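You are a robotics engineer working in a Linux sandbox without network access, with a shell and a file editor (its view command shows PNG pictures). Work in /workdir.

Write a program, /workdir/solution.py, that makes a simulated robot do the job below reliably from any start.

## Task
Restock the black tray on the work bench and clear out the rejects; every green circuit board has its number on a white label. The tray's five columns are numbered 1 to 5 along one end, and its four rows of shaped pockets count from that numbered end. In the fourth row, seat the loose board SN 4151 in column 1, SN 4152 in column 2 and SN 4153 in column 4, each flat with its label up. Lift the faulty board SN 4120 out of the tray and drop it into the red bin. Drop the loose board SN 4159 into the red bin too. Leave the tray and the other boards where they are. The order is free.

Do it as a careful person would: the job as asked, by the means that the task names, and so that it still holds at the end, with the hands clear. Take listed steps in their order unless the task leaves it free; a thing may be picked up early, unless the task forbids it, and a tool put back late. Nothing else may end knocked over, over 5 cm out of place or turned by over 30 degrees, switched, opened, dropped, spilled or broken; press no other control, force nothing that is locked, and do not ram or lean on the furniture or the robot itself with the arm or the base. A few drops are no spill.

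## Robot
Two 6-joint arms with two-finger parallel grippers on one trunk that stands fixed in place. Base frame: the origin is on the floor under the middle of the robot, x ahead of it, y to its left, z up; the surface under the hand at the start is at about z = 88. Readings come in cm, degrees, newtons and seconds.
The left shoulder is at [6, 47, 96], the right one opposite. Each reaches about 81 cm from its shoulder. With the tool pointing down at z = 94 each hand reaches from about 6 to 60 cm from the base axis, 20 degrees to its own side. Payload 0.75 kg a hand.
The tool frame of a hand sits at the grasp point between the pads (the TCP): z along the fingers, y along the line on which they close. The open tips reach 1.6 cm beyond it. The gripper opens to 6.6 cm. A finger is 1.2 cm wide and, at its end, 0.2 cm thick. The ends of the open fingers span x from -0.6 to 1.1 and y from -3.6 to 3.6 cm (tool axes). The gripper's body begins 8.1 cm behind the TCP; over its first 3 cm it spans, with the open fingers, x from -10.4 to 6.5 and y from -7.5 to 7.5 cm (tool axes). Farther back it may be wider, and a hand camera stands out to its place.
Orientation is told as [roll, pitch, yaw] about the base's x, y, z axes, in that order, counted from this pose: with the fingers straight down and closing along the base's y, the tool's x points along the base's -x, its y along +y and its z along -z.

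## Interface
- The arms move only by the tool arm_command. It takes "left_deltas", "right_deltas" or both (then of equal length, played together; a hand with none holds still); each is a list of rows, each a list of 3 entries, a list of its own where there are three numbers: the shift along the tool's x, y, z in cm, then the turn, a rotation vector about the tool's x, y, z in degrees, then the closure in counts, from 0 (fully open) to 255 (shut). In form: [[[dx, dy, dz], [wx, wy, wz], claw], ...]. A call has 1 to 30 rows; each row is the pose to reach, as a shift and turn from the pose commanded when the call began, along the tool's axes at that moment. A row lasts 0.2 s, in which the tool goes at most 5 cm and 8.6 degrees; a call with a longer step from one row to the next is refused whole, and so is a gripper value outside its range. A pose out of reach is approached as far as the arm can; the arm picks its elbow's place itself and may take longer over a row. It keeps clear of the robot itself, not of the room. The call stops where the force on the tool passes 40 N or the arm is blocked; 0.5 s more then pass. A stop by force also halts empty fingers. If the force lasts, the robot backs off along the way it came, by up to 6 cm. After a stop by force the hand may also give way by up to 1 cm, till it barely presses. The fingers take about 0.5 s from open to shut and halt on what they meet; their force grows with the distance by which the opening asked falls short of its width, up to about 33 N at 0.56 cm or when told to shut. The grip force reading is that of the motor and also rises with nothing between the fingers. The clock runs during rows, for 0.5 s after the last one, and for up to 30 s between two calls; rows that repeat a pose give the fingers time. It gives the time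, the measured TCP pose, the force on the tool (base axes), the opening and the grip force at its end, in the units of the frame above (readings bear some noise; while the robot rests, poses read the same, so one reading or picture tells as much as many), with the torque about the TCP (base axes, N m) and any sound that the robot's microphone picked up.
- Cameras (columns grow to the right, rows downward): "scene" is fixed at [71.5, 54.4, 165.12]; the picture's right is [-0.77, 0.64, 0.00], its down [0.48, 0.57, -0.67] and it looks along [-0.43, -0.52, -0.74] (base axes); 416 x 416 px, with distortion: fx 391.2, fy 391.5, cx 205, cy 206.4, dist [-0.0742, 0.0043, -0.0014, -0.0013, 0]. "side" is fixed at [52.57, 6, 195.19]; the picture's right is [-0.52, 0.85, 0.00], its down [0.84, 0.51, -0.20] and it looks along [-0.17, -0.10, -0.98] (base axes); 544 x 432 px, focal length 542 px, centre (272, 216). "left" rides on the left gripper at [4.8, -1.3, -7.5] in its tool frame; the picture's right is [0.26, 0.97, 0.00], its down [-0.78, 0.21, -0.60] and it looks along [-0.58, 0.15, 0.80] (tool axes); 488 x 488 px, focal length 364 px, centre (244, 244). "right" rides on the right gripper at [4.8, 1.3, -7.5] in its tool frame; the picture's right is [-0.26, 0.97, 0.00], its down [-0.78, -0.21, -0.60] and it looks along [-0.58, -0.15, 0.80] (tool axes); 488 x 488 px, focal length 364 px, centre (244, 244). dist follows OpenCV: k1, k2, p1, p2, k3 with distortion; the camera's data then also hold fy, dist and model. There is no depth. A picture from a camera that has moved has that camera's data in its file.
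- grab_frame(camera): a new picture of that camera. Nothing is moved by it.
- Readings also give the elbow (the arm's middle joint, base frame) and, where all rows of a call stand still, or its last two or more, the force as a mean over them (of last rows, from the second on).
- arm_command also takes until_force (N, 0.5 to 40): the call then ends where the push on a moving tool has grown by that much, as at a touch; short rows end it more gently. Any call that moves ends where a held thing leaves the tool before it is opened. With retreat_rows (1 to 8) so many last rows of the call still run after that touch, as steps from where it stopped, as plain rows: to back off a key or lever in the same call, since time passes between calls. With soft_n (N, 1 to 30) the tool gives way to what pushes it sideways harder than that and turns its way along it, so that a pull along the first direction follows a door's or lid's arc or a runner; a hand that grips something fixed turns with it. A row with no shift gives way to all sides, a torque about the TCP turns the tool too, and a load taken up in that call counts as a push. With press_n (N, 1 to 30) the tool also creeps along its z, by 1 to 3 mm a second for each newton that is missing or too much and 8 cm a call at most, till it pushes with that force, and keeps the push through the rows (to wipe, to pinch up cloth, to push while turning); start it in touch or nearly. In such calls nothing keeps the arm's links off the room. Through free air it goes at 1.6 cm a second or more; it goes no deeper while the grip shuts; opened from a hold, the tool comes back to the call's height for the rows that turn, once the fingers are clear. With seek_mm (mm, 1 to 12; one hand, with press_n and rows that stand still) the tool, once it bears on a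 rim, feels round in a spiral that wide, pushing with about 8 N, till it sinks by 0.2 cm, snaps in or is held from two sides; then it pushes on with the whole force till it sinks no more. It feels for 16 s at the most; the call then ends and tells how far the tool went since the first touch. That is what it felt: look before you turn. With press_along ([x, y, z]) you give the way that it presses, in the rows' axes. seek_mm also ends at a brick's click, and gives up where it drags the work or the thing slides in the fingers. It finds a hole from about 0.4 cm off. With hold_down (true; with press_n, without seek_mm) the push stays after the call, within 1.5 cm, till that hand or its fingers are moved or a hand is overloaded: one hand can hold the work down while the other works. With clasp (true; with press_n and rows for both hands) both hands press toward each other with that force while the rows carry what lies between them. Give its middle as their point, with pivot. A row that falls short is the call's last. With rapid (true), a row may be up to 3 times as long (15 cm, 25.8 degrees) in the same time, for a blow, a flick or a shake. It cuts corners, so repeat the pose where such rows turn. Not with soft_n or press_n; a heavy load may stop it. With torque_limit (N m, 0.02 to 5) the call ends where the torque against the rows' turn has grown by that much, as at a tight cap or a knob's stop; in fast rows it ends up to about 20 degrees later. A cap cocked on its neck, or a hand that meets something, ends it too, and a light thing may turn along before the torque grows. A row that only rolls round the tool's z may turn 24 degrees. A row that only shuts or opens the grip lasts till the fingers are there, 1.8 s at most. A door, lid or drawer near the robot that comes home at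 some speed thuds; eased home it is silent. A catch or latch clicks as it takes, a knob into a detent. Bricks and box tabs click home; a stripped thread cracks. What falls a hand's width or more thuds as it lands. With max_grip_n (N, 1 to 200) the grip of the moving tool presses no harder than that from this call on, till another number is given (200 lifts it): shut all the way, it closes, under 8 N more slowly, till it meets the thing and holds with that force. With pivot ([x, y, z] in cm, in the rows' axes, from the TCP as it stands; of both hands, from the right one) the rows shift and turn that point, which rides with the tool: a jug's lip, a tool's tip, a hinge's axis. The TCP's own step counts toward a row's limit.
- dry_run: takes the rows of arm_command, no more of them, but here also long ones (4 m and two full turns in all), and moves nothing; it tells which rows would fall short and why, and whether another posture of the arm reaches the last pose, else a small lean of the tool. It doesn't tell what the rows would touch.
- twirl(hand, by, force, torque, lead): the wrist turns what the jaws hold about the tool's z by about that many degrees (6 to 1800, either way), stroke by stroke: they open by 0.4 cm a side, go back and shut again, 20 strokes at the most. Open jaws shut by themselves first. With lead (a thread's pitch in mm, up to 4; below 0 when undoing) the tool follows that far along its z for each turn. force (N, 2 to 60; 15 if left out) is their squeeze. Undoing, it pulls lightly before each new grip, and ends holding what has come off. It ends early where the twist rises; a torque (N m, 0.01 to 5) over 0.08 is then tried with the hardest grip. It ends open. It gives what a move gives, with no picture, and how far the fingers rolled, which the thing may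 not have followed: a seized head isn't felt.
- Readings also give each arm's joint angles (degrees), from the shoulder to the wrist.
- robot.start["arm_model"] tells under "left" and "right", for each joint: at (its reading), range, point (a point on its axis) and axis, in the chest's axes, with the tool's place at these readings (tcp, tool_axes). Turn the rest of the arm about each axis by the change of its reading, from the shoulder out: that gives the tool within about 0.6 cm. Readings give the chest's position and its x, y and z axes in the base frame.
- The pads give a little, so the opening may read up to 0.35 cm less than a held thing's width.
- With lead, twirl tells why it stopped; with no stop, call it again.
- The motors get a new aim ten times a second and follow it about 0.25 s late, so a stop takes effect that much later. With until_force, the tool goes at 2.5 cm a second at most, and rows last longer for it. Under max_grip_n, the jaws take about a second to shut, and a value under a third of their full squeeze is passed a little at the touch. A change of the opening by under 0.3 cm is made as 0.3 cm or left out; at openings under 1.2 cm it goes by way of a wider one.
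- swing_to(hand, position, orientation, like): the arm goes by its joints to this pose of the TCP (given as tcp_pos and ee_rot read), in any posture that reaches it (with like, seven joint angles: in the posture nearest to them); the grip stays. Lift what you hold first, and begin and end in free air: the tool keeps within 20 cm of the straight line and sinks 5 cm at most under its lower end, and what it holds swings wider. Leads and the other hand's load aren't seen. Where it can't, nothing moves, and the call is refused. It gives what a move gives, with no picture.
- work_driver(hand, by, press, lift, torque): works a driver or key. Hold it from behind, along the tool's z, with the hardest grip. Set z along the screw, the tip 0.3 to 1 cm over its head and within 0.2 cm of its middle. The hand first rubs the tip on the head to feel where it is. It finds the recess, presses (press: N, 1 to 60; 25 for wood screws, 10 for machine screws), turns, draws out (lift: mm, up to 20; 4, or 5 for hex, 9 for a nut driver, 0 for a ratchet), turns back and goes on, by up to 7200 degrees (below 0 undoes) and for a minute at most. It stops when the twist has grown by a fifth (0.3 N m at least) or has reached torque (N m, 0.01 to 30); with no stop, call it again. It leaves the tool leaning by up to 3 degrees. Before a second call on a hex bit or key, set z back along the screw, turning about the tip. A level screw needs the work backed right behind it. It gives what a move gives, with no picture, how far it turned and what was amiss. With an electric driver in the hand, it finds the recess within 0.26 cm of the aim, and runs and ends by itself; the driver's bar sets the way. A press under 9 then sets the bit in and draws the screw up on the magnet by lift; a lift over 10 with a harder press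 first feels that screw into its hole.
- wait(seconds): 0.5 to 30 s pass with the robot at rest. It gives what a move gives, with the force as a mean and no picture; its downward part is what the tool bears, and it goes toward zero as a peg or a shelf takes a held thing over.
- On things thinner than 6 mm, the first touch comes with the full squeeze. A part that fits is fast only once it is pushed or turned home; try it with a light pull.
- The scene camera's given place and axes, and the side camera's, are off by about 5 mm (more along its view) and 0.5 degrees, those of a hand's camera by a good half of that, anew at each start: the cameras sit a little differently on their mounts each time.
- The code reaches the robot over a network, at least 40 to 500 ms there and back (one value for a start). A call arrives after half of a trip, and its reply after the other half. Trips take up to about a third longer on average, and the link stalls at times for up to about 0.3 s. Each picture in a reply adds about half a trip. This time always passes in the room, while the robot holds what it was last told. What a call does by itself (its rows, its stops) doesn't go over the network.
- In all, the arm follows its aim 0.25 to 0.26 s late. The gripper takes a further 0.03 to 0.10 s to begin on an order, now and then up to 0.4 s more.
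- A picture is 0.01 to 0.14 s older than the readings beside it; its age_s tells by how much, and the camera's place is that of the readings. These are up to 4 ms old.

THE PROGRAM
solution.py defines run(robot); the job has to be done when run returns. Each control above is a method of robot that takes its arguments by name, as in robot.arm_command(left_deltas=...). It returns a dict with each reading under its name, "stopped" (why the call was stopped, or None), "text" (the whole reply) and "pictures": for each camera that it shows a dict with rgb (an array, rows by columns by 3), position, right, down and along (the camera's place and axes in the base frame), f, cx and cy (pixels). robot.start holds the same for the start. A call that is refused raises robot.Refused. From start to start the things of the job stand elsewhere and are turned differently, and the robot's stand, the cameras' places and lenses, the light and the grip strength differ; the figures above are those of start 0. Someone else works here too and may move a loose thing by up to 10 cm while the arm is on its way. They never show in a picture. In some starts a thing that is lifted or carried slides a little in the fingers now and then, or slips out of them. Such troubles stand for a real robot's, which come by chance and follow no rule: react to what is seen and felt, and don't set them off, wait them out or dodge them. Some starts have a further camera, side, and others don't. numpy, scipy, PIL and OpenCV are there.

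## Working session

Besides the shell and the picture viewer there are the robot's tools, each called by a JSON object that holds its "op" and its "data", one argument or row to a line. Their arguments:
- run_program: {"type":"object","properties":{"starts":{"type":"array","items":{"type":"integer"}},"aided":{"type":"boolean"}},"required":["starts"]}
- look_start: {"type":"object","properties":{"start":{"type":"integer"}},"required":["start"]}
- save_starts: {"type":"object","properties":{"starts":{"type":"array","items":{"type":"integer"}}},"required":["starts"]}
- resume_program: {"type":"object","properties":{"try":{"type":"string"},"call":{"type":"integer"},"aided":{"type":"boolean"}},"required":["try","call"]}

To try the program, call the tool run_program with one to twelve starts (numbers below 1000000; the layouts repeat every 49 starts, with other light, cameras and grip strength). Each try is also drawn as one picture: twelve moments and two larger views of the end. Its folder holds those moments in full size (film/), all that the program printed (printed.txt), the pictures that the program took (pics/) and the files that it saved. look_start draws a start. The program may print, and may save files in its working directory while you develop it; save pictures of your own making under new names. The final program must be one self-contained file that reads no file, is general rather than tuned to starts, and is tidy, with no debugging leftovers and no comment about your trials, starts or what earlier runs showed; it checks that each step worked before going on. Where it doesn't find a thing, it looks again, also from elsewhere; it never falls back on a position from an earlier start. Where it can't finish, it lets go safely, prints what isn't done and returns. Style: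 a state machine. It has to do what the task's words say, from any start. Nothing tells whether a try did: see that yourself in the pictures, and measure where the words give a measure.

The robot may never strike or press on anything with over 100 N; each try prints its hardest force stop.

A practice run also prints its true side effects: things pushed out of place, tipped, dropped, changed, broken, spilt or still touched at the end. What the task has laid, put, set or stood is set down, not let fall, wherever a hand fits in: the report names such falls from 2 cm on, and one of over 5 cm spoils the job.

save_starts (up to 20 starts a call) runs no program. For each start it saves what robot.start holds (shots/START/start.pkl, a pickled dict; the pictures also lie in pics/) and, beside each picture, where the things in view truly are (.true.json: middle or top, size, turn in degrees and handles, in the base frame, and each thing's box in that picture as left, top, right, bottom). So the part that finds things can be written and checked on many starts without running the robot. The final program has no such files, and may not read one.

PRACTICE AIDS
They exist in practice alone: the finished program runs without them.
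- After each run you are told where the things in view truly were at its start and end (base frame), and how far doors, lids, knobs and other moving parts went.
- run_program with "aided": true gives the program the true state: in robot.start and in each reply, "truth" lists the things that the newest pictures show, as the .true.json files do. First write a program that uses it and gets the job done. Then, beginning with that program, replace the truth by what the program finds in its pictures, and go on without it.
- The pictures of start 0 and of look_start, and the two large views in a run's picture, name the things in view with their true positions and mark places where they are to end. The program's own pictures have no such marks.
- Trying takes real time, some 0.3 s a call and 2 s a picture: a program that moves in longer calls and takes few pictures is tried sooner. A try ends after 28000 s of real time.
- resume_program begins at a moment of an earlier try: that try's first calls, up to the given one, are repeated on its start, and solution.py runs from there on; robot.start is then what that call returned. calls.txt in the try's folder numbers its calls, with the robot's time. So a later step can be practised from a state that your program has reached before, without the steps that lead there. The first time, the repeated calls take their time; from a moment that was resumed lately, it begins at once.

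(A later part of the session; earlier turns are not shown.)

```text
pics 146 calls 510 sim 1199 real 2127

start 86: the program ran to its end; ended at 1199 s after 590 calls; force stops 0; side effects: none; picture: runs/017_start86/film.png
truly, at the start (base frame, cm): circuit board middle [46.3, -28.0, 88.7], turned 90.0 degrees; bench tray pocket D1 top [35.9, -16.7, 91.1], turned 90.0 degrees; circuit board middle [33.0, -35.5, 88.7], turned 127.0 degrees; bench tray pocket D2 top [35.9, -9.4, 91.1], turned 90.0 degrees; circuit board middle [45.3, 24.0, 88.7], turned 90.0 degrees; bench tray pocket D4 top [35.9, 5.3, 91.1], turned 90.0 degrees; circuit board middle [35.9, 12.7, 91.8], turned 90.0 degrees; rework bin middle [28.0, 33.3, 91.0], turned 99.0 degrees; circuit board middle [45.3, 33.0, 88.7], turned 90.0 degrees; circuit board middle [35.9, -2.0, 91.8], turned 90.0 degrees; circuit board middle [47.2, -9.4, 91.8], turned 90.0 degrees; circuit board middle [47.1, 12.7, 91.8], turned 90.0 degrees; circuit board middle [47.1, 5.4, 91.8], turned 90.0 degrees; bench tray middle [53.3, -2.0, 91.7], turned 90.0 degrees; circuit board middle [58.3, -2.0, 91.8], turned 90.0 degrees; circuit board middle [58.3, 12.7, 91.8], turned 90.0 degrees
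truly, at the end (base frame, cm): circuit board middle [35.9, -16.7, 91.8], turned 90.0 degrees; bench tray pocket D1 top [35.9, -16.7, 91.1], turned 90.0 degrees; circuit board middle [36.0, -9.3, 91.8], turned 90.0 degrees; bench tray pocket D2 top [35.9, -9.4, 91.1], turned 90.0 degrees; circuit board middle [36.0, 5.4, 91.8], turned 90.0 degrees; bench tray pocket D4 top [35.9, 5.3, 91.1], turned 90.0 degrees; circuit board middle [27.9, 34.1, 89.1], turned -172.0 degrees; rework bin middle [28.0, 33.3, 91.0], turned 99.0 degrees; circuit board middle [26.8, 31.8, 89.6], turned -128.0 degrees; white near button middle [29.4, -48.0, 90.4], slid to -0.0 (shut 0.0, open 0.4); drive switch middle [39.5, -48.5, 90.9], turned to 0.0 degrees (shut 0.0, open 90.0); black far button middle [29.4, -53.0, 90.4], slid to -0.0 (shut 0.0, open 0.4); clamp switch middle [39.5, -56.0, 90.9], turned to 0.0 degrees (shut 0.0, open 90.0); green start button middle [54.5, 49.0, 96.1], slid to -0.0 (shut 0.0, open 0.4); tester power switch middle [54.7, 31.0, 96.6], turned to 0.0 degrees (shut 0.0, open 90.0); red stop button middle [30.5, -64.5, 91.8], slid to 0.0 (shut 0.0, open 0.7)
truly, parts that move: green start button slides from 0 (shut) to 4 (open) mm: -0 at the start, -0 to -0 on the way, -0 at the end; tester power switch turns from 0 (shut) to 90 (open) degrees: 0 at the start, 0 to 0 on the way, 0 at the end; white near button slides from 0 (shut) to 4 (open) mm: -0 at the start, -0 to -0 on the way, -0 at the end; drive switch turns from 0 (shut) to 90 (open) degrees: 0 at the start, 0 to 0 on the way, 0 at the end; black far button slides from 0 (shut) to 4 (open) mm: -0 at the start, -0 to -0 on the way, -0 at the end; clamp switch turns from 0 (shut) to 90 (open) degrees: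 0 at the start, 0 to 0 on the way, 0 at the end; red stop button slides from 0 (shut) to 7 (open) mm: 0 at the start, 0 to 0 on the way, 0 at the end
Setback in carry_to_pocket: (drop)
Setback in carry_to_pocket: (drop)
Setback in carry_to_pocket: (drop)
Setback in carry_to_pocket: (drop)
Setback in carry_to_pocket: (drop)
Setback in carry_to_pocket: (drop)
Setback in carry_to_bin: (drop)
Setback in carry_to_bin: (drop)
Setback in carry_to_bin: (drop)
The job is done.
pics 178 calls 590 sim 1199 real 1752

start 56: the program ran to its end; ended at 1606 s after 792 calls; force stops 0; side effects: none; picture: runs/017_start56/film.png
truly, at the start (base frame, cm): circuit board middle [61.2, -29.3, 88.7], turned 94.0 degrees; bench tray pocket D1 top [44.8, -16.7, 91.1], turned 90.0 degrees; circuit board middle [50.1, -32.5, 88.7], turned -81.0 degrees; bench tray pocket D2 top [44.8, -9.4, 91.1], turned 90.0 degrees; circuit board middle [54.2, 24.0, 88.7], turned 90.0 degrees; bench tray pocket D4 top [44.8, 5.3, 91.1], turned 90.0 degrees; circuit board middle [44.8, 12.7, 91.8], turned 90.0 degrees; rework bin middle [41.7, 29.0, 91.0], turned -90.0 degrees; circuit board middle [54.2, 33.0, 88.7], turned 90.0 degrees; red stop button middle [45.5, -64.5, 91.8], slid to 0.0 (shut 0.0, open 0.7); black far button middle [44.4, -53.0, 90.4], slid to -0.0 (shut 0.0, open 0.4); circuit board middle [44.8, -2.0, 91.8], turned 90.0 degrees; circuit board middle [56.0, 12.7, 91.8], turned 90.0 degrees; white near button middle [44.4, -48.0, 90.4], slid to -0.0 (shut 0.0, open 0.4); circuit board middle [56.0, 5.3, 91.8], turned 90.0 degrees; clamp switch middle [54.5, -56.0, 90.9], turned to 0.0 degrees (shut 0.0, open 90.0)
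truly, at the end (base frame, cm): circuit board middle [44.7, -16.7, 91.8], turned 90.0 degrees; bench tray pocket D1 top [44.7, -16.7, 91.1], turned 90.0 degrees; circuit board middle [44.9, -9.4, 91.8], turned 90.0 degrees; bench tray pocket D2 top [44.7, -9.4, 91.1], turned 90.0 degrees; circuit board middle [44.8, 5.3, 91.8], turned 90.0 degrees; bench tray pocket D4 top [44.7, 5.3, 91.1], turned 90.0 degrees; circuit board middle [41.9, 30.2, 89.1], turned -180.0 degrees; rework bin middle [41.7, 29.0, 91.0], turned -90.0 degrees; circuit board middle [40.5, 28.5, 89.8], turned -180.0 degrees; white near button middle [44.4, -48.0, 90.4], slid to -0.0 (shut 0.0, open 0.4); black far button middle [44.4, -53.0, 90.4], slid to -0.0 (shut 0.0, open 0.4); drive switch middle [54.5, -48.5, 90.9], turned to 0.0 degrees (shut 0.0, open 90.0); clamp switch middle [54.5, -56.0, 90.9], turned to 0.0 degrees (shut 0.0, open 90.0); green start button middle [69.5, 49.0, 96.1], slid to -0.0 (shut 0.0, open 0.4); tester power switch middle [69.7, 31.0, 96.6], turned to 0.0 degrees (shut 0.0, open 90.0); circuit board middle [55.9, 12.7, 91.8], turned 90.0 degrees
truly, parts that move: red stop button slides from 0 (shut) to 7 (open) mm: 0 at the start, 0 to 0 on the way, 0 at the end; black far button slides from 0 (shut) to 4 (open) mm: -0 at the start, -0 to -0 on the way, -0 at the end; white near button slides from 0 (shut) to 4 (open) mm: -0 at the start, -0 to -0 on the way, -0 at the end; clamp switch turns from 0 (shut) to 90 (open) degrees: 0 at the start, 0 to 0 on the way, 0 at the end; drive switch turns from 0 (shut) to 90 (open) degrees: 0 at the start, 0 to 0 on the way, 0 at the end; green start button slides from 0 (shut) to 4 (open) mm: -0 at the start, -0 to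 -0 on the way, -0 at the end; tester power switch turns from 0 (shut) to 90 (open) degrees: 0 at the start, 0 to 0 on the way, 0 at the end
Setback in carry_to_pocket: (drop)
Setback in carry_to_pocket: (drop)
Setback in carry_to_pocket: (drop)
Setback in take: the board has moved
Setback in carry_to_pocket: (drop)
Setback in carry_to_pocket: (drop)
Setback in carry_to_pocket: (drop)
Setback in carry_to_bin: (drop)
Setback in carry_to_bin: (drop)
Setback in carry_to_bin: (drop)
Setback in carry_to_bin: (drop)
The job is done.
pics 215 calls 792 sim 1606 real 2229

start 81: the program ran to its end; ended at 1527 s after 686 calls; force stops 0; side effects: none; picture: runs/017_start81/film.png
truly, at the start (base frame, cm): circuit board middle [57.6, -34.6, 88.7], turned 92.0 degrees; bench tray pocket D1 top [45.5, -21.7, 91.1], turned 90.0 degrees; circuit board middle [43.0, -38.4, 88.7], turned 68.0 degrees; bench tray pocket D2 top [45.5, -14.4, 91.1], turned 90.0 degrees; circuit board middle [54.9, 19.0, 88.7], turned 90.0 degrees; bench tray pocket D4 top [45.5, 0.3, 91.1], turned 90.0 degrees; circuit board middle [45.5, 7.7, 91.8], turned 90.0 degrees; rework bin middle [38.8, 28.8, 91.0], turned -95.0 degrees; circuit board middle [54.9, 28.0, 88.7], turned 90.0 degrees; red stop button middle [40.5, -69.5, 91.8], slid to 0.0 (shut 0.0, open 0.7); black far button middle [39.4, -58.0, 90.4], slid to -0.0 (shut 0.0, open 0.4); white near button middle [39.4, -53.0, 90.4], slid to -0.0 (shut 0.0, open 0.4); circuit board middle [45.5, -7.0, 91.8], turned 90.0 degrees; clamp switch middle [49.5, -61.0, 90.9], turned to 0.0 degrees (shut 0.0, open 90.0); drive switch middle [49.5, -53.5, 90.9], turned to 0.0 degrees (shut 0.0, open 90.0); circuit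 board middle [56.7, 7.7, 91.8], turned 90.0 degrees
truly, at the end (base frame, cm): circuit board middle [45.6, -21.5, 91.8], turned 90.0 degrees; bench tray pocket D1 top [45.4, -21.7, 91.1], turned 90.0 degrees; circuit board middle [45.6, -14.3, 91.8], turned 89.0 degrees; bench tray pocket D2 top [45.4, -14.4, 91.1], turned 90.0 degrees; circuit board middle [45.6, 0.3, 91.8], turned 90.0 degrees; bench tray pocket D4 top [45.5, 0.3, 91.1], turned 90.0 degrees; circuit board middle [38.8, 29.4, 90.3], turned 177.0 degrees; rework bin middle [38.6, 28.8, 91.0], turned -94.0 degrees; circuit board middle [39.6, 28.5, 89.1], turned -5.0 degrees; white near button middle [39.4, -53.0, 90.4], slid to -0.0 (shut 0.0, open 0.4); black far button middle [39.4, -58.0, 90.4], slid to -0.0 (shut 0.0, open 0.4); drive switch middle [49.5, -53.5, 90.9], turned to 0.0 degrees (shut 0.0, open 90.0); clamp switch middle [49.5, -61.0, 90.9], turned to 0.0 degrees (shut 0.0, open 90.0); red stop button middle [40.5, -69.5, 91.8], slid to 0.0 (shut 0.0, open 0.7); green start button middle [64.5, 44.0, 96.1], slid to -0.0 (shut 0.0, open 0.4); tester power switch middle [64.7, 26.0, 96.6], turned to 0.0 degrees (shut 0.0, open 90.0)
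truly, parts that move: red stop button slides from 0 (shut) to 7 (open) mm: 0 at the start, 0 to 0 on the way, 0 at the end; black far button slides from 0 (shut) to 4 (open) mm: -0 at the start, -0 to -0 on the way, -0 at the end; white near button slides from 0 (shut) to 4 (open) mm: -0 at the start, -0 to -0 on the way, -0 at the end; clamp switch turns from 0 (shut) to 90 (open) degrees: 0 at the start, 0 to 0 on the way, 0 at the end; drive switch turns from 0 (shut) to 90 (open) degrees: 0 at the start, 0 to 0 on the way, 0 at the end; green start button slides from 0 (shut) to 4 (open) mm: -0 at the start, -0 to -0 on the way, -0 at the end; tester power switch turns from 0 (shut) to 90 (open) degrees: 0 at the start, 0 to 0 on the way, 0 at the end
Setback in carry_to_pocket: (drop)
Setback in carry_to_pocket: (drop)
Setback in carry_to_bin: (drop)
Setback in take: the board has moved
Setback in carry_to_bin: (drop)
Setback in lift: the left arm was stopped: stopped in row 8 (left hand): the held thing left the tool; the commanded pose is now the measured one
Setback in carry_to_pocket: (drop)
Setback in carry_to_pocket: (drop)
Setback in take: the board has moved
Setback in take: the board has moved
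Setback in carry_to_pocket: (drop)
Setback in carry_to_pocket: (drop)
Setback in carry_to_bin: (drop)
Setback in carry_to_bin: (drop)
The job is done.
pics 200 calls 686 sim 1527 real 2169

start 54: the program ran to its end; ended at 1425 s after 636 calls; force stops 0; side effects: none; picture: runs/017_start54/film.png
truly, at the start (base frame, cm): circuit board middle [47.1, -28.5, 88.7], turned -36.0 degrees; bench tray pocket D1 top [32.6, -14.9, 91.1], turned 90.0 degrees; circuit board middle [29.0, -35.2, 88.7], turned -105.0 degrees; bench tray pocket D2 top [32.6, -7.6, 91.2], turned 90.0 degrees; circuit board middle [42.0, 26.1, 88.7], turned 90.0 degrees; bench tray pocket D4 top [32.6, 7.1, 91.3], turned 90.0 degrees; circuit board middle [32.6, 14.6, 92.0], turned 90.0 degrees; rework bin middle [28.8, 31.7, 91.0], turned -101.0 degrees; circuit board middle [42.0, 35.1, 88.7], turned 90.0 degrees; circuit board middle [32.6, -0.1, 91.9], turned 89.0 degrees; circuit board middle [43.8, 14.6, 92.0], turned 90.0 degrees; circuit board middle [43.8, 7.3, 92.0], turned 90.0 degrees; circuit board middle [43.8, -7.4, 91.9], turned 90.0 degrees; bench tray middle [50.0, -0.2, 91.9], turned 90.0 degrees; circuit board middle [55.0, 14.5, 92.0], turned 90.0 degrees; circuit board middle [55.0, -14.7, 91.8], turned 89.0 degrees
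truly, at the end (base frame, cm): circuit board middle [32.6, -15.0, 91.8], turned 89.0 degrees; bench tray pocket D1 top [32.3, -15.0, 91.1], turned 90.0 degrees; circuit board middle [32.4, -7.6, 91.9], turned 90.0 degrees; bench tray pocket D2 top [32.3, -7.6, 91.2], turned 90.0 degrees; circuit board middle [32.5, 7.1, 92.0], turned 90.0 degrees; bench tray pocket D4 top [32.4, 7.1, 91.3], turned 90.0 degrees; circuit board middle [29.1, 32.6, 90.2], turned 169.0 degrees; rework bin middle [28.7, 31.7, 91.0], turned -101.0 degrees; circuit board middle [29.1, 32.3, 89.1], turned 169.0 degrees; white near button middle [29.4, -53.0, 90.4], slid to -0.0 (shut 0.0, open 0.4); drive switch middle [39.5, -53.5, 90.9], turned to 0.0 degrees (shut 0.0, open 90.0); black far button middle [29.4, -58.0, 90.4], slid to -0.0 (shut 0.0, open 0.4); green start button middle [54.5, 44.0, 96.1], slid to -0.0 (shut 0.0, open 0.4); clamp switch middle [39.5, -61.0, 90.9], turned to 0.0 degrees (shut 0.0, open 90.0); tester power switch middle [54.7, 26.0, 96.6], turned to 0.0 degrees (shut 0.0, open 90.0); red stop button middle [30.5, -69.5, 91.8], slid to 0.0 (shut 0.0, open 0.7)
truly, parts that move: green start button slides from 0 (shut) to 4 (open) mm: -0 at the start, -0 to -0 on the way, -0 at the end; tester power switch turns from 0 (shut) to 90 (open) degrees: 0 at the start, 0 to 0 on the way, 0 at the end; white near button slides from 0 (shut) to 4 (open) mm: -0 at the start, -0 to -0 on the way, -0 at the end; drive switch turns from 0 (shut) to 90 (open) degrees: 0 at the start, 0 to 0 on the way, 0 at the end; black far button slides from 0 (shut) to 4 (open) mm: -0 at the start, -0 to -0 on the way, -0 at the end; clamp switch turns from 0 (shut) to 90 (open) degrees: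 0 at the start, 0 to 0 on the way, 0 at the end; red stop button slides from 0 (shut) to 7 (open) mm: 0 at the start, 0 to 0 on the way, 0 at the end
Setback in carry_to_pocket: (drop)
Setback in carry_to_pocket: (drop)
Setback in carry_to_bin: (drop)
Setback in carry_to_bin: (drop)
Setback in carry_to_pocket: (drop)
Setback in carry_to_pocket: (drop)
Setback in release: the board is not seen to be seated
Setback in carry_to_pocket: (drop)
Setback in carry_to_pocket: (drop)
Setback in carry_to_bin: (drop)
Setback in carry_to_bin: (drop)
The job is done.
pics 174 calls 636 sim 1425 real 1976

start 59: the program ran to its end; ended at 2378 s after 973 calls; force stops 0; side effects: none; picture: runs/017_start59/film.png
truly, at the start (base frame, cm): circuit board middle [48.6, -41.0, 88.7], turned -91.0 degrees; bench tray pocket D1 top [37.6, -29.9, 91.1], turned 90.0 degrees; circuit board middle [50.8, -49.7, 88.7], turned -85.0 degrees; bench tray pocket D2 top [37.6, -22.6, 91.1], turned 90.0 degrees; circuit board middle [47.0, 10.8, 88.7], turned 90.0 degrees; bench tray pocket D4 top [37.6, -7.9, 91.1], turned 90.0 degrees; circuit board middle [37.6, -0.5, 91.8], turned 90.0 degrees; rework bin middle [34.5, 15.8, 91.0], turned -90.0 degrees; circuit board middle [47.0, 19.8, 88.7], turned 90.0 degrees; circuit board middle [37.6, -15.2, 91.8], turned 90.0 degrees; circuit board middle [48.8, -22.6, 91.8], turned 90.0 degrees; circuit board middle [48.8, -0.5, 91.8], turned 90.0 degrees; circuit board middle [48.8, -7.8, 91.8], turned 90.0 degrees; bench tray middle [55.0, -15.2, 91.7], turned 90.0 degrees; circuit board middle [60.0, -29.9, 91.8], turned 89.0 degrees; circuit board middle [60.0, -15.2, 91.8], turned 90.0 degrees
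truly, at the end (base frame, cm): circuit board middle [37.6, -29.8, 91.8], turned 90.0 degrees; bench tray pocket D1 top [37.5, -29.9, 91.1], turned 90.0 degrees; circuit board middle [51.0, -49.7, 88.7], turned -85.0 degrees; bench tray pocket D2 top [37.5, -22.5, 91.1], turned 90.0 degrees; circuit board middle [37.7, -7.8, 91.8], turned 90.0 degrees; bench tray pocket D4 top [37.5, -7.8, 91.1], turned 90.0 degrees; circuit board middle [34.3, 14.8, 89.1], turned 1.0 degrees; rework bin middle [34.3, 15.7, 91.0], turned -90.0 degrees; circuit board middle [34.1, 16.5, 90.3], turned -177.0 degrees; white near button middle [34.4, -58.0, 90.4], slid to -0.0 (shut 0.0, open 0.4); drive switch middle [44.5, -58.5, 90.9], turned to 0.0 degrees (shut 0.0, open 90.0); black far button middle [34.4, -63.0, 90.4], slid to -0.0 (shut 0.0, open 0.4); circuit board middle [48.8, -22.6, 91.8], turned 90.0 degrees; green start button middle [59.5, 39.0, 96.1], slid to -0.0 (shut 0.0, open 0.4); circuit board middle [37.6, -15.2, 91.8], turned 90.0 degrees; clamp switch middle [44.5, -66.0, 90.9], turned to 0.0 degrees (shut 0.0, open 90.0)
truly, parts that move: tester power switch turns from 0 (shut) to 90 (open) degrees: 0 at the start, 0 to 0 on the way, 0 at the end; green start button slides from 0 (shut) to 4 (open) mm: -0 at the start, -0 to -0 on the way, -0 at the end; white near button slides from 0 (shut) to 4 (open) mm: -0 at the start, -0 to -0 on the way, -0 at the end; drive switch turns from 0 (shut) to 90 (open) degrees: 0 at the start, 0 to 0 on the way, 0 at the end; black far button slides from 0 (shut) to 4 (open) mm: -0 at the start, -0 to -0 on the way, -0 at the end; clamp switch turns from 0 (shut) to 90 (open) degrees: 0 at the start, 0 to 0 on the way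, 0 at the end; red stop button slides from 0 (shut) to 7 (open) mm: 0 at the start, 0 to 0 on the way, 0 at the end
Setback in carry_to_pocket: (drop)
Setback in take: something is in the right hand's way
Setback in take: something is in the right hand's way
Setback in take: something is in the right hand's way
Setback in take: the board has moved
Setback in take: the board has moved
Setback in take: the board has moved
Setback in take: the board has moved
Setback in take: the board has moved
Setback in take: the board has moved
Setback in take: the board has moved
Setback in approach: the board is no longer where it was
Setback in carry_to_pocket: (drop)
Setback in carry_to_pocket: (drop)
Setback in carry_to_bin: (drop)
Setback in carry_to_bin: (drop)
Setback in carry_to_bin: (drop)
Setback in carry_to_bin: (drop)
Setback in turn_over: the left arm was stopped: stopped in row 9 (left hand): the held thing left the tool; the commanded pose is now the measured one
Setback in carry_to_pocket: (drop)
Not done: SN 4152 into row 4, column 2
pics 246 calls 973 sim 2378 real 3456

start 70: the program ran to its end; ended at 1074 s after 546 calls; force stops 0; side effects: none; picture: runs/017_start70/film.png
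truly, at the start (base frame, cm): circuit board middle [50.8, -23.0, 88.7], turned 90.0 degrees; bench tray pocket D1 top [40.4, -11.7, 91.1], turned 90.0 degrees; circuit board middle [37.0, -30.6, 88.7], turned 50.0 degrees; bench tray pocket D2 top [40.4, -4.4, 91.1], turned 90.0 degrees; circuit board middle [49.8, 29.0, 88.7], turned 90.0 degrees; bench tray pocket D4 top [40.4, 10.3, 91.1], turned 90.0 degrees; circuit board middle [40.4, 17.7, 91.8], turned 90.0 degrees; rework bin middle [37.3, 34.0, 91.0], turned -90.0 degrees; circuit board middle [49.8, 38.0, 88.7], turned 90.0 degrees; red stop button middle [40.5, -59.5, 91.8], slid to 0.0 (shut 0.0, open 0.7); black far button middle [39.4, -48.0, 90.4], slid to -0.0 (shut 0.0, open 0.4); circuit board middle [40.4, 3.0, 91.8], turned 90.0 degrees; white near button middle [39.4, -43.0, 90.4], slid to -0.0 (shut 0.0, open 0.4); circuit board middle [51.6, 17.7, 91.8], turned 90.0 degrees; clamp switch middle [49.5, -51.0, 90.9], turned to 0.0 degrees (shut 0.0, open 90.0); circuit board middle [51.6, 10.3, 91.8], turned 90.0 degrees
truly, at the end (base frame, cm): circuit board middle [40.2, -11.6, 91.8], turned 90.0 degrees; bench tray pocket D1 top [40.1, -11.7, 91.1], turned 90.0 degrees; circuit board middle [40.3, -4.2, 91.8], turned 90.0 degrees; bench tray pocket D2 top [40.1, -4.3, 91.1], turned 90.0 degrees; circuit board middle [40.4, 10.5, 91.8], turned 90.0 degrees; bench tray pocket D4 top [40.1, 10.4, 91.1], turned 90.0 degrees; circuit board middle [40.8, 37.9, 89.9], turned 179.0 degrees; rework bin middle [38.2, 36.9, 91.0], turned -92.0 degrees; circuit board middle [38.3, 38.1, 88.9], turned -24.0 degrees; white near button middle [39.4, -43.0, 90.4], slid to -0.0 (shut 0.0, open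 0.4); black far button middle [39.4, -48.0, 90.4], slid to -0.0 (shut 0.0, open 0.4); drive switch middle [49.5, -43.5, 90.9], turned to 0.0 degrees (shut 0.0, open 90.0); red stop button middle [40.5, -59.5, 91.8], slid to 0.0 (shut 0.0, open 0.7); clamp switch middle [49.5, -51.0, 90.9], turned to 0.0 degrees (shut 0.0, open 90.0); tester power switch middle [64.7, 36.0, 96.6], turned to 0.0 degrees (shut 0.0, open 90.0); circuit board middle [51.4, 17.7, 91.8], turned 90.0 degrees
truly, parts that move: red stop button slides from 0 (shut) to 7 (open) mm: 0 at the start, 0 to 0 on the way, 0 at the end; black far button slides from 0 (shut) to 4 (open) mm: -0 at the start, -0 to -0 on the way, -0 at the end; white near button slides from 0 (shut) to 4 (open) mm: -0 at the start, -0 to -0 on the way, -0 at the end; clamp switch turns from 0 (shut) to 90 (open) degrees: 0 at the start, 0 to 0 on the way, 0 at the end; drive switch turns from 0 (shut) to 90 (open) degrees: 0 at the start, 0 to 0 on the way, 0 at the end; tester power switch turns from 0 (shut) to 90 (open) degrees: 0 at the start, 0 to 0 on the way, 0 at the end; red air valve turns from 0 (shut) to 90 (open) degrees: 0 at the start, 0 to 0 on the way, 0 at the end; green start button slides from 0 (shut) to 4 (open) mm: -0 at the start, -0 to -0 on the way, -0 at the end
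Setback in carry_to_pocket: (drop)
Setback in carry_to_pocket: (drop)
Setback in carry_to_bin: (drop)
Setback in carry_to_bin: (drop)
Setback in carry_to_pocket: (drop)
Setback in carry_to_pocket: (drop)
Setback in carry_to_pocket: (drop)
Setback in carry_to_pocket: (drop)
Setback in carry_to_bin: (drop)
Setback in carry_to_bin: (drop)
The job is done.
pics 160 calls 546 sim 1074 real 1605

start 78: the program ran to its end; ended at 1261 s after 565 calls; force stops 0; side effects: none; picture: runs/017_start78/film.png
truly, at the start (base frame, cm): circuit board middle [41.1, -26.6, 88.7], turned 78.0 degrees; bench tray pocket D1 top [37.6, -14.9, 91.1], turned 90.0 degrees; circuit board middle [46.5, -36.3, 88.7], turned 117.0 degrees; bench tray pocket D2 top [37.6, -7.6, 91.2], turned 90.0 degrees; circuit board middle [47.0, 25.8, 88.7], turned 90.0 degrees; bench tray pocket D4 top [37.6, 7.1, 91.3], turned 90.0 degrees; circuit board middle [37.6, 14.5, 92.0], turned 90.0 degrees; rework bin middle [34.5, 30.8, 91.0], turned -90.0 degrees; circuit board middle [47.0, 34.8, 88.7], turned 90.0 degrees; circuit board middle [37.6, -0.2, 91.9], turned 90.0 degrees; circuit board middle [48.9, -7.6, 91.9], turned 90.0 degrees; circuit board middle [48.8, 14.5, 92.0], turned 90.0 degrees; circuit board middle [48.8, 7.1, 92.0], turned 90.0 degrees; bench tray middle [55.0, -0.2, 91.9], turned 90.0 degrees; circuit board middle [60.0, -14.9, 91.8], turned 89.0 degrees; circuit board middle [60.0, -0.2, 91.9], turned 90.0 degrees
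truly, at the end (base frame, cm): circuit board middle [37.8, -15.0, 91.8], turned 90.0 degrees; bench tray pocket D1 top [37.6, -14.9, 91.1], turned 90.0 degrees; circuit board middle [37.6, -7.6, 91.9], turned 90.0 degrees; bench tray pocket D2 top [37.6, -7.6, 91.2], turned 90.0 degrees; circuit board middle [37.7, 7.0, 92.0], turned 90.0 degrees; bench tray pocket D4 top [37.6, 7.1, 91.3], turned 90.0 degrees; circuit board middle [34.8, 31.2, 90.3], turned -180.0 degrees; rework bin middle [34.5, 30.8, 91.0], turned -90.0 degrees; circuit board middle [34.2, 29.5, 89.1], turned -1.0 degrees; white near button middle [34.4, -53.0, 90.4], slid to -0.0 (shut 0.0, open 0.4); drive switch middle [44.5, -53.5, 90.9], turned to 0.0 degrees (shut 0.0, open 90.0); black far button middle [34.4, -58.0, 90.4], slid to -0.0 (shut 0.0, open 0.4); clamp switch middle [44.5, -61.0, 90.9], turned to 0.0 degrees (shut 0.0, open 90.0); green start button middle [59.5, 44.0, 96.1], slid to -0.0 (shut 0.0, open 0.4); red stop button middle [35.5, -69.5, 91.8], slid to 0.0 (shut 0.0, open 0.7); tester power switch middle [59.7, 26.0, 96.6], turned to 0.0 degrees (shut 0.0, open 90.0)
truly, parts that move: green start button slides from 0 (shut) to 4 (open) mm: -0 at the start, -0 to -0 on the way, -0 at the end; tester power switch turns from 0 (shut) to 90 (open) degrees: 0 at the start, 0 to 0 on the way, 0 at the end; white near button slides from 0 (shut) to 4 (open) mm: -0 at the start, -0 to -0 on the way, -0 at the end; drive switch turns from 0 (shut) to 90 (open) degrees: 0 at the start, 0 to 0 on the way, 0 at the end; black far button slides from 0 (shut) to 4 (open) mm: -0 at the start, -0 to -0 on the way, -0 at the end; clamp switch turns from 0 (shut) to 90 (open) degrees: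 0 at the start, 0 to 0 on the way, 0 at the end; red stop button slides from 0 (shut) to 7 (open) mm: 0 at the start, 0 to 0 on the way, 0 at the end
Setback in carry_to_pocket: (drop)
Setback in carry_to_pocket: (drop)
Setback in carry_to_bin: (drop)
Setback in carry_to_bin: (drop)
Setback in carry_to_pocket: (drop)
Setback in take: the board has moved
Setback in carry_to_pocket: (drop)
Setback in take: a finger has met something
Setback in carry_to_bin: (drop)
Setback in carry_to_bin: (drop)
The job is done.
pics 164 calls 565 sim 1261 real 1792

start 65: the program ran to its end; ended at 1055 s after 485 calls; force stops 0; side effects: none; picture: runs/017_start65/film.png
truly, at the start (base frame, cm): circuit board middle [43.0, -31.0, 88.7], turned 90.0 degrees; bench tray pocket D1 top [32.6, -19.8, 91.1], turned 90.0 degrees; circuit board middle [29.6, -48.0, 88.7], turned -165.0 degrees; bench tray pocket D2 top [32.6, -12.4, 91.2], turned 90.0 degrees; circuit board middle [42.0, 21.0, 88.7], turned 90.0 degrees; bench tray pocket D4 top [32.6, 2.3, 91.3], turned 90.0 degrees; circuit board middle [32.6, 9.6, 92.0], turned 90.0 degrees; rework bin middle [29.1, 35.2, 91.0], turned -85.0 degrees; circuit board middle [42.0, 30.0, 88.7], turned 90.0 degrees; circuit board middle [32.6, -5.0, 91.9], turned 89.0 degrees; circuit board middle [43.8, 9.6, 92.0], turned 90.0 degrees; circuit board middle [43.8, 2.3, 92.0], turned 90.0 degrees; circuit board middle [43.8, -12.4, 91.9], turned 90.0 degrees; tester power switch middle [54.7, 21.0, 96.6], turned to 0.0 degrees (shut 0.0, open 90.0); circuit board middle [55.0, 9.5, 92.0], turned 90.0 degrees; circuit board middle [55.0, 2.3, 92.0], turned 89.0 degrees
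truly, at the end (base frame, cm): circuit board middle [32.7, -19.7, 91.8], turned 90.0 degrees; bench tray pocket D1 top [32.6, -19.8, 91.1], turned 90.0 degrees; circuit board middle [32.7, -12.4, 91.9], turned 90.0 degrees; bench tray pocket D2 top [32.6, -12.4, 91.2], turned 90.0 degrees; circuit board middle [32.7, 2.3, 92.0], turned 90.0 degrees; bench tray pocket D4 top [32.6, 2.3, 91.3], turned 90.0 degrees; circuit board middle [29.2, 34.0, 90.2], turned 4.0 degrees; rework bin middle [29.1, 35.2, 91.0], turned -85.0 degrees; circuit board middle [28.1, 34.2, 88.9], turned 172.0 degrees; white near button middle [29.4, -58.0, 90.4], slid to -0.0 (shut 0.0, open 0.4); drive switch middle [39.5, -58.5, 90.9], turned to 0.0 degrees (shut 0.0, open 90.0); green start button middle [54.5, 39.0, 96.1], slid to -0.0 (shut 0.0, open 0.4); black far button middle [29.4, -63.0, 90.4], slid to -0.0 (shut 0.0, open 0.4); clamp switch middle [39.5, -66.0, 90.9], turned to 0.0 degrees (shut 0.0, open 90.0); tester power switch middle [54.7, 21.0, 96.6], turned to 0.0 degrees (shut 0.0, open 90.0); circuit board middle [43.8, -12.4, 91.9], turned 90.0 degrees
truly, parts that move: tester power switch turns from 0 (shut) to 90 (open) degrees: 0 at the start, 0 to 0 on the way, 0 at the end; green start button slides from 0 (shut) to 4 (open) mm: -0 at the start, -0 to -0 on the way, -0 at the end; white near button slides from 0 (shut) to 4 (open) mm: -0 at the start, -0 to -0 on the way, -0 at the end; drive switch turns from 0 (shut) to 90 (open) degrees: 0 at the start, 0 to 0 on the way, 0 at the end; black far button slides from 0 (shut) to 4 (open) mm: -0 at the start, -0 to -0 on the way, -0 at the end; clamp switch turns from 0 (shut) to 90 (open) degrees: 0 at the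 start, 0 to 0 on the way, 0 at the end; red stop button slides from 0 (shut) to 7 (open) mm: 0 at the start, 0 to 0 on the way, 0 at the end
Setback in carry_to_bin: (drop)
Setback in carry_to_bin: (drop)
Setback in take: a finger has met something
Setback in carry_to_pocket: (drop)
Setback in carry_to_pocket: (drop)
Setback in carry_to_bin: (drop)
Setback in carry_to_bin: (drop)
The job is done.
pics 140 calls 485 sim 1055 real 1550

start 87: the program ran to its end; ended at 1186 s after 587 calls; force stops 0; side effects: none; picture: runs/017_start87/film.png
truly, at the start (base frame, cm): circuit board middle [51.3, -29.8, 88.7], turned 86.0 degrees; bench tray pocket D1 top [42.6, -17.7, 91.1], turned 90.0 degrees; circuit board middle [38.8, -37.2, 88.7], turned 143.0 degrees; bench tray pocket D2 top [42.6, -10.4, 91.1], turned 90.0 degrees; circuit board middle [52.0, 23.0, 88.7], turned 90.0 degrees; bench tray pocket D4 top [42.6, 4.3, 91.1], turned 90.0 degrees; circuit board middle [42.6, 11.7, 91.8], turned 90.0 degrees; rework bin middle [37.7, 30.6, 91.0], turned -102.0 degrees; circuit board middle [52.0, 32.0, 88.7], turned 90.0 degrees; red stop button middle [40.5, -69.5, 91.8], slid to 0.0 (shut 0.0, open 0.7); black far button middle [39.4, -58.0, 90.4], slid to -0.0 (shut 0.0, open 0.4); white near button middle [39.4, -53.0, 90.4], slid to -0.0 (shut 0.0, open 0.4); circuit board middle [42.6, -3.0, 91.8], turned 90.0 degrees; clamp switch middle [49.5, -61.0, 90.9], turned to 0.0 degrees (shut 0.0, open 90.0); circuit board middle [53.8, 11.7, 91.8], turned 90.0 degrees; drive switch middle [49.5, -53.5, 90.9], turned to 0.0 degrees (shut 0.0, open 90.0)
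truly, at the end (base frame, cm): circuit board middle [42.7, -17.7, 91.8], turned 90.0 degrees; bench tray pocket D1 top [42.6, -17.7, 91.1], turned 90.0 degrees; circuit board middle [42.8, -10.5, 91.8], turned 90.0 degrees; bench tray pocket D2 top [42.6, -10.4, 91.1], turned 90.0 degrees; circuit board middle [42.7, 4.4, 91.8], turned 90.0 degrees; bench tray pocket D4 top [42.6, 4.3, 91.1], turned 90.0 degrees; circuit board middle [37.9, 31.7, 89.1], turned 169.0 degrees; rework bin middle [37.7, 30.6, 91.0], turned -102.0 degrees; circuit board middle [37.7, 31.3, 90.3], turned 169.0 degrees; white near button middle [39.4, -53.0, 90.4], slid to -0.0 (shut 0.0, open 0.4); black far button middle [39.4, -58.0, 90.4], slid to -0.0 (shut 0.0, open 0.4); drive switch middle [49.5, -53.5, 90.9], turned to 0.0 degrees (shut 0.0, open 90.0); clamp switch middle [49.5, -61.0, 90.9], turned to 0.0 degrees (shut 0.0, open 90.0); red stop button middle [40.5, -69.5, 91.8], slid to 0.0 (shut 0.0, open 0.7); green start button middle [64.5, 44.0, 96.1], slid to -0.0 (shut 0.0, open 0.4); tester power switch middle [64.7, 26.0, 96.6], turned to 0.0 degrees (shut 0.0, open 90.0)
truly, parts that move: red stop button slides from 0 (shut) to 7 (open) mm: 0 at the start, 0 to 0 on the way, 0 at the end; black far button slides from 0 (shut) to 4 (open) mm: -0 at the start, -0 to -0 on the way, -0 at the end; white near button slides from 0 (shut) to 4 (open) mm: -0 at the start, -0 to -0 on the way, -0 at the end; clamp switch turns from 0 (shut) to 90 (open) degrees: 0 at the start, 0 to 0 on the way, 0 at the end; drive switch turns from 0 (shut) to 90 (open) degrees: 0 at the start, 0 to 0 on the way, 0 at the end; green start button slides from 0 (shut) to 4 (open) mm: -0 at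 the start, -0 to -0 on the way, -0 at the end; tester power switch turns from 0 (shut) to 90 (open) degrees: 0 at the start, 0 to 0 on the way, 0 at the end
Setback in carry_to_pocket: (drop)
Setback in carry_to_bin: (drop)
Setback in carry_to_pocket: (drop)
Setback in carry_to_pocket: (drop)
Setback in carry_to_pocket: (drop)
Setback in carry_to_bin: (drop)
The job is done.
pics 154 calls 587 sim 1186 real 1712
```

```bash
cd /workdir; grep -v "play n" runs/017_start59/log.txt | awk '/PREPARE 4152/{c++} c>=1' | head -120 | cut -c1-210
```

```text
  92  261.7 PREPARE 4152
  92  261.7     grip ('right', '0.0 2.91', '[0. 0. 0.] w0[0. 0. 0.]', array([4.36, 3.27, 8.8 , 7.9 ]))
  96  278.8   p29 r tcp[ 36.72 -26.   102.31] op6.58 tray d[ 0.03 -0.15  0.1 ] 0.55 sd[0.02 0.01 0.03] 
  98  282.1   p30 r tcp[ 33.3  -23.93  99.03] op6.58 tray d[ 0.03 -0.01 -0.02] 0.09 sd[0.02 0.03 0.06] 
  98  282.1     green 0.0
  98  282.1 APPROACH 4152
 103  299.9   p31 r tcp[ 53.29 -48.47  98.98] op6.58 tray d[ 0.06 -0.06  0.16] 0.43 sd[0.13 0.07 0.14] 
 103  299.9     watch True 4152 [ 49.93 -49.92  88.29] rpy[   0.1   -0.4 -175. ] d0.08 tip [-0.19  0.01  8.61] w0[0.3 0.8 0.2]
 104  302.6     regrip 0.0 2.91 [0. 0. 0.] w0[0. 0. 0.] [4.11 2.92 8.64 7.68] in pocket [ 13.15 -49.09  -3.3 ]
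 104  302.6 TAKE 4152
 106  305.7   p32 r tcp[ 53.41 -48.43  93.06] op2.88 
 106  305.7     watch True 4152 [ 49.93 -49.93  88.35] rpy[   0.4    0.  -175.1] d0.07 tip [-0.11 -0.17  2.6 ] w0[-0.4 -0.5 -0.1]
 113  315.6   p33 r tcp[ 53.27 -48.39  91.45] op2.88 
 113  315.6     watch True 4152 [ 49.93 -49.94  88.35] rpy[   0.6    0.1 -175. ] d0.01 tip [-0.05 -0.06  0.99] w0[ 0.1 -0.8 -0. ]
 116  321.5 SETBACK take something is in the right hand's way
 116  321.5 RECOVER 4152
 118  326.9 INSPECT 4152
 122  333.3   p34 r tcp[ 49.75 -46.38  99.77] op6.58 
 122  333.3     watch True 4152 [ 49.92 -49.94  88.39] rpy[   1.2    0.3 -175.1] d0.04 tip [ 0.65 -2.79  9.6 ] w4[-0.3 18.9  0. ]
 122  333.3 PREPARE 4152
 122  333.3     grip ('right', '9.7 4.90', '[0. 0. 0.] w2[ 0.  0. -6.]', array([4.92, 3.25, 8.72, 8.25]))
 125  342.9   p35 r tcp[ 40.28 -22.22 102.15] op6.58 tray d[0.03 0.11 0.09] 0.34 sd[0.01 0.01 0.02] 
 127  346.2   p36 r tcp[ 33.75 -23.4   99.4 ] op6.58 tray d[-0.03 -0.05 -0.03] 0.05 sd[0.02 0.01 0.03] 
 127  346.2     green 0.0
 127  346.2 APPROACH 4152
 131  361.8   p37 r tcp[ 52.98 -48.76  99.07] op6.58 
 131  361.8     watch True 4152 [ 49.99 -49.85  88.33] rpy[   0.7    0.1 -175. ] d0.13 tip [-0.04  0.18  8.63] w2[ 0.1 -0.1 -5.8]
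 132  364.1     regrip 9.7 4.9 [0. 0. 0.] w2[ 0.  0. -6.] [4.94 3.09 8.68 8.1 ] in pocket [ 13.26 -49.1   -3.16]
 132  364.1 TAKE 4152
 137  372.1   p38 r tcp[ 52.93 -48.7   93.31] op4.88 
 137  372.1     watch True 4152 [ 50.01 -49.87  88.38] rpy[   0.6    0.1 -175. ] d0.05 tip [0.06 0.04 2.81] w2[-0.2 -1.2 -5.9]
 140  376.5   p39 r tcp[ 52.95 -48.67  91.45] op4.88 
 140  376.5     watch True 4152 [ 50.   -49.85  88.37] rpy[   0.7    0.1 -175. ] d0.02 tip [-0.01  0.02  0.98] w2[-0.5  0.  -6. ]
 143  382.4 SETBACK take something is in the right hand's way
 143  382.4 RECOVER 4152
 145  387.9 INSPECT 4152
 152  413.2   p40 r tcp[ 49.63 -46.32  99.63] op6.58 
 152  413.2     watch True 4152 [ 50.01 -49.91  88.39] rpy[   0.9   -0.1 -175.2] d0.06 tip [ 0.74 -2.51  9.45] w4[ 0.3 19.4 -0.6]
 152  413.2 PREPARE 4152
 152  413.2     grip ('right', '18.0 2.91', '[0. 0. 0.] w0[0. 0. 0.]', array([4.11, 3.34, 8.79, 7.7 ]))
 156  430.2   p41 r tcp[ 36.57 -26.15 102.46] op6.58 tray d[ 0.04  0.1  -0.03] 0.21 sd[0.02 0.01 0.03] 
 158  433.6   p42 r tcp[ 33.18 -23.86  99.23] op6.58 tray d[ 0.02 -0.05 -0.  ] 0.09 sd[0.02 0.03 0.06] 
 158  433.6     green 0.0
 158  433.6 APPROACH 4152
 162  449.7   p43 r tcp[ 53.46 -48.24  98.9 ] op6.58 tray d[ 0.03 -0.05  0.09] 0.31 sd[0.13 0.07 0.14] 
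 162  449.7     watch True 4152 [ 50.   -49.9   88.26] rpy[  -0.2   -0.7 -175.1] d0.12 tip [ 0.08 -0.04  8.58] w0[0.1 0.6 0. ]
 163  452.3     regrip 0.0 2.91 [0. 0. 0.] w0[0. 0. 0.] [4.1  2.72 8.56 7.49] in pocket [ 13.23 -49.07  -3.31]
 163  452.3 TAKE 4152
 165  455.4   p44 r tcp[ 53.35 -48.34  92.96] op2.88 
 165  455.4     watch True 4152 [ 50.02 -49.9   88.37] rpy[   0.4    0.4 -175.3] d0.11 tip [-0.01 -0.04  2.46] w0[-1.3 -0.9  0.1]
 167  457.9   p45 r tcp[ 53.28 -48.33  91.58] op2.88 
 167  457.9     watch True 4152 [ 50.03 -49.89  88.36] rpy[   0.3   -0.1 -175.1] d0.02 tip [-0.01  0.06  1.12] w0[-0.4 -0.8  0.3]
 170  463.8 SETBACK take something is in the right hand's way
 170  463.8 RECOVER 4152
 172  469.2 INSPECT 4152
 176  475.5   p46 r tcp[ 49.81 -46.28  99.66] op6.58 
 176  475.5     watch True 4152 [ 50.17 -49.92  88.39] rpy[   1.    -0.  -174.7] d0.14 tip [ 0.76 -2.58  9.48] w4[ 0.3 19.2  0.4]
 176  475.5 PREPARE 4152
 176  475.5     grip ('right', '22.0 4.77', '[0. 0. 0.] w3[0. 0. 0.]', array([4.92, 3.24, 8.71, 7.22]))
 179  484.8   p47 r tcp[ 32.95 -22.89 102.25] op6.58 tray d[0.12 0.07 0.03] 0.59 sd[0.02 0.02 0.04] 
 181  488.1   p48 r tcp[ 32.91 -23.75  99.02] op6.58 tray d[0.03 0.05 0.02] 0.14 sd[0.02 0.01 0.04] 
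 181  488.1     green 0.0
 181  488.1 APPROACH 4152
 186  505.3   p49 r tcp[ 53.95 -48.6   98.9 ] op6.58 
 186  505.3     watch False 4152 [ 50.17 -49.92  88.39] rpy[   1.    -0.  -174.7] d0.00 tip [ 0.09 -0.13  8.42] w3[-0.6  0.8  0.1]
 187  507.7     regrip 22.0 4.77 [0. 0. 0.] w3[0. 0. 0.] [5.02 3.24 8.71 7.22] in pocket [ 13.38 -49.15  -2.99]
 187  507.7 TAKE 4152
 191  513.9   p50 r tcp[ 53.83 -48.61  93.43] op4.78 
 191  513.9     watch False 4152 [ 50.17 -49.92  88.39] rpy[   1.    -0.  -174.7] d0.00 tip [-0.05 -0.04  2.95] w3[-0.1  1.3 -0.1]
 191  513.9 SETBACK take the board has moved
 191  513.9 RECOVER 4152
 193  519.1 INSPECT 4152
 197  529.4   p51 r tcp[ 49.73 -46.45  99.75] op6.58 
 197  529.4     watch True 4152 [ 50.18 -49.93  88.42] rpy[   0.8    0.4 -174.7] d0.03 tip [ 0.65 -2.55  9.53] w4[-0.2 19.6 -0.4]
 197  529.4 PREPARE 4152
 197  529.4     grip ('right', '22.0 4.77', '[0. 0. 0.] w3[0. 0. 0.]', array([5.14, 3.51, 8.74, 7.32]))
 200  539.0   p52 r tcp[ 33.08 -22.61 102.31] op6.58 tray d[ 0.01 -0.07  0.02] 0.18 sd[0.02 0.02 0.05] 
 202  542.4   p53 r tcp[ 33.02 -23.89  99.03] op6.58 tray d[-0.07  0.04 -0.07] 0.31 sd[0.02 0.01 0.04] 
 202  542.4     green 0.0
 202  542.4 APPROACH 4152
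 207  559.5   p54 r tcp[ 53.99 -48.86  99.14] op6.58 
 207  559.5     watch False 4152 [ 50.18 -49.93  88.42] rpy[   0.8    0.4 -174.7] d0.00 tip [ 0.18 -0.32  8.59] w3[-0.6  0.3  0.5]
 208  561.9     regrip 22.0 4.77 [0. 0. 0.] w3[0. 0. 0.] [5.13 3.51 8.74 7.32] in pocket [ 13.42 -49.16  -2.95]
 208  561.9 TAKE 4152
 210  564.9   p55 r tcp[ 53.83 -48.69  93.25] op4.78 
 210  564.9     watch False 4152 [ 50.18 -49.93  88.42] rpy[   0.8    0.4 -174.7] d0.00 tip [-0.02 -0.07  2.71] w3[-0.2  0.5  0.2]
 210  564.9 SETBACK take the board has moved
 210  564.9 RECOVER 4152
 212  570.3 INSPECT 4152
 216  580.6   p56 r tcp[ 49.83 -46.43  99.58] op6.58 
 216  580.6     watch True 4152 [ 50.17 -49.91  88.39] rpy[   1.1    0.2 -174.7] d0.04 tip [ 0.59 -2.62  9.4 ] w4[-0.2 19.1 -0.3]
 216  580.6 PREPARE 4152
 216  580.6     grip ('right', '22.0 4.77', '[0. 0. 0.] w3[0. 0. 0.]', array([5.02, 3.29, 8.7 , 7.3 ]))
 219  589.9   p57 r tcp[ 32.98 -22.72 102.4 ] op6.58 tray d[ 0.04 -0.03  0.07] 0.23 sd[0.02 0.02 0.04] 
 221  593.2   p58 r tcp[ 33.02 -23.8   98.93] op6.58 tray d[-0.01  0.01 -0.06] 0.25 sd[0.02 0.01 0.04] 
 221  593.2     green 0.0
 221  593.2 APPROACH 4152
 226  610.4   p59 r tcp[ 53.79 -48.69  98.94] op6.58 
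 226  610.4     watch False 4152 [ 50.17 -49.91  88.39] rpy[   1.1    0.2 -174.7] d0.00 tip [-0.04 -0.22  8.44] w3[-0.5  0.7  0.2]
 227  612.8     regrip 22.0 4.77 [0. 0. 0.] w3[0. 0. 0.] [4.99 3.29 8.7  7.3 ] in pocket [ 13.4  -49.11  -2.98]
 227  612.8 TAKE 4152
 229  615.8   p60 r tcp[ 53.89 -48.6   93.25] op4.78 
 229  615.8     watch False 4152 [ 50.17 -49.91  88.39] rpy[   1.1    0.2 -174.7] d0.00 tip [ 0.05 -0.04  2.75] w3[-0.2  0.4  0.3]
 229  615.8 SETBACK take the board has moved
 229  615.8 RECOVER 4152
 231  621.2 INSPECT 4152
 235  631.5   p61 r tcp[ 49.78 -46.47  99.88] op6.58 
 235  631.5     watch True 4152 [ 50.16 -49.92  88.39] rpy[   0.9    0.1 -174.7] d0.01 tip [ 0.59 -2.57  9.7 ] w4[ 0.4 19.5 -0.1]
 235  631.5 PREPARE 4152
 235  631.5     grip ('right', '22.0 4.77', '[0. 0. 0.] w3[0. 0. 0.]', array([5.03, 3.31, 8.72, 7.26]))
 238  640.8   p62 r tcp[ 32.92 -22.69 102.29] op6.58 tray d[ 0.   -0.01  0.05] 0.27 sd[0.02 0.02 0.05] 
 240  644.1   p63 r tcp[ 33.   -23.82  99.07] op6.58 tray d[-0.    0.   -0.07] 0.26 sd[0.02 0.01 0.04] 
 240  644.1     green 0.0
 240  644.1 APPROACH 4152
 244  659.7   p64 r tcp[ 53.91 -48.78  98.94] op6.58 
 244  659.7     watch False 4152 [ 50.16 -49.92  88.39] rpy[   0.9    0.1 -174.7] d0.00 tip [ 0.07 -0.28  8.44] w3[-0.5  0.3  0.1]
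 245  662.1     regrip 22.0 4.77 [0. 0. 0.] w3[0. 0. 0.] [5.06 3.31 8.72 7.26] in pocket [ 13.36 -49.13  -2.96]
 245  662.1 TAKE 4152
 248  666.7   p65 r tcp[ 53.79 -48.46  93.12] op4.78 
 248  666.7     watch False 4152 [ 50.16 -49.92  88.39] rpy[   0.9    0.1 -174.7] d0.00 tip [-0.05  0.15  2.63] w3[-0.5  0.7 -0.1]
```

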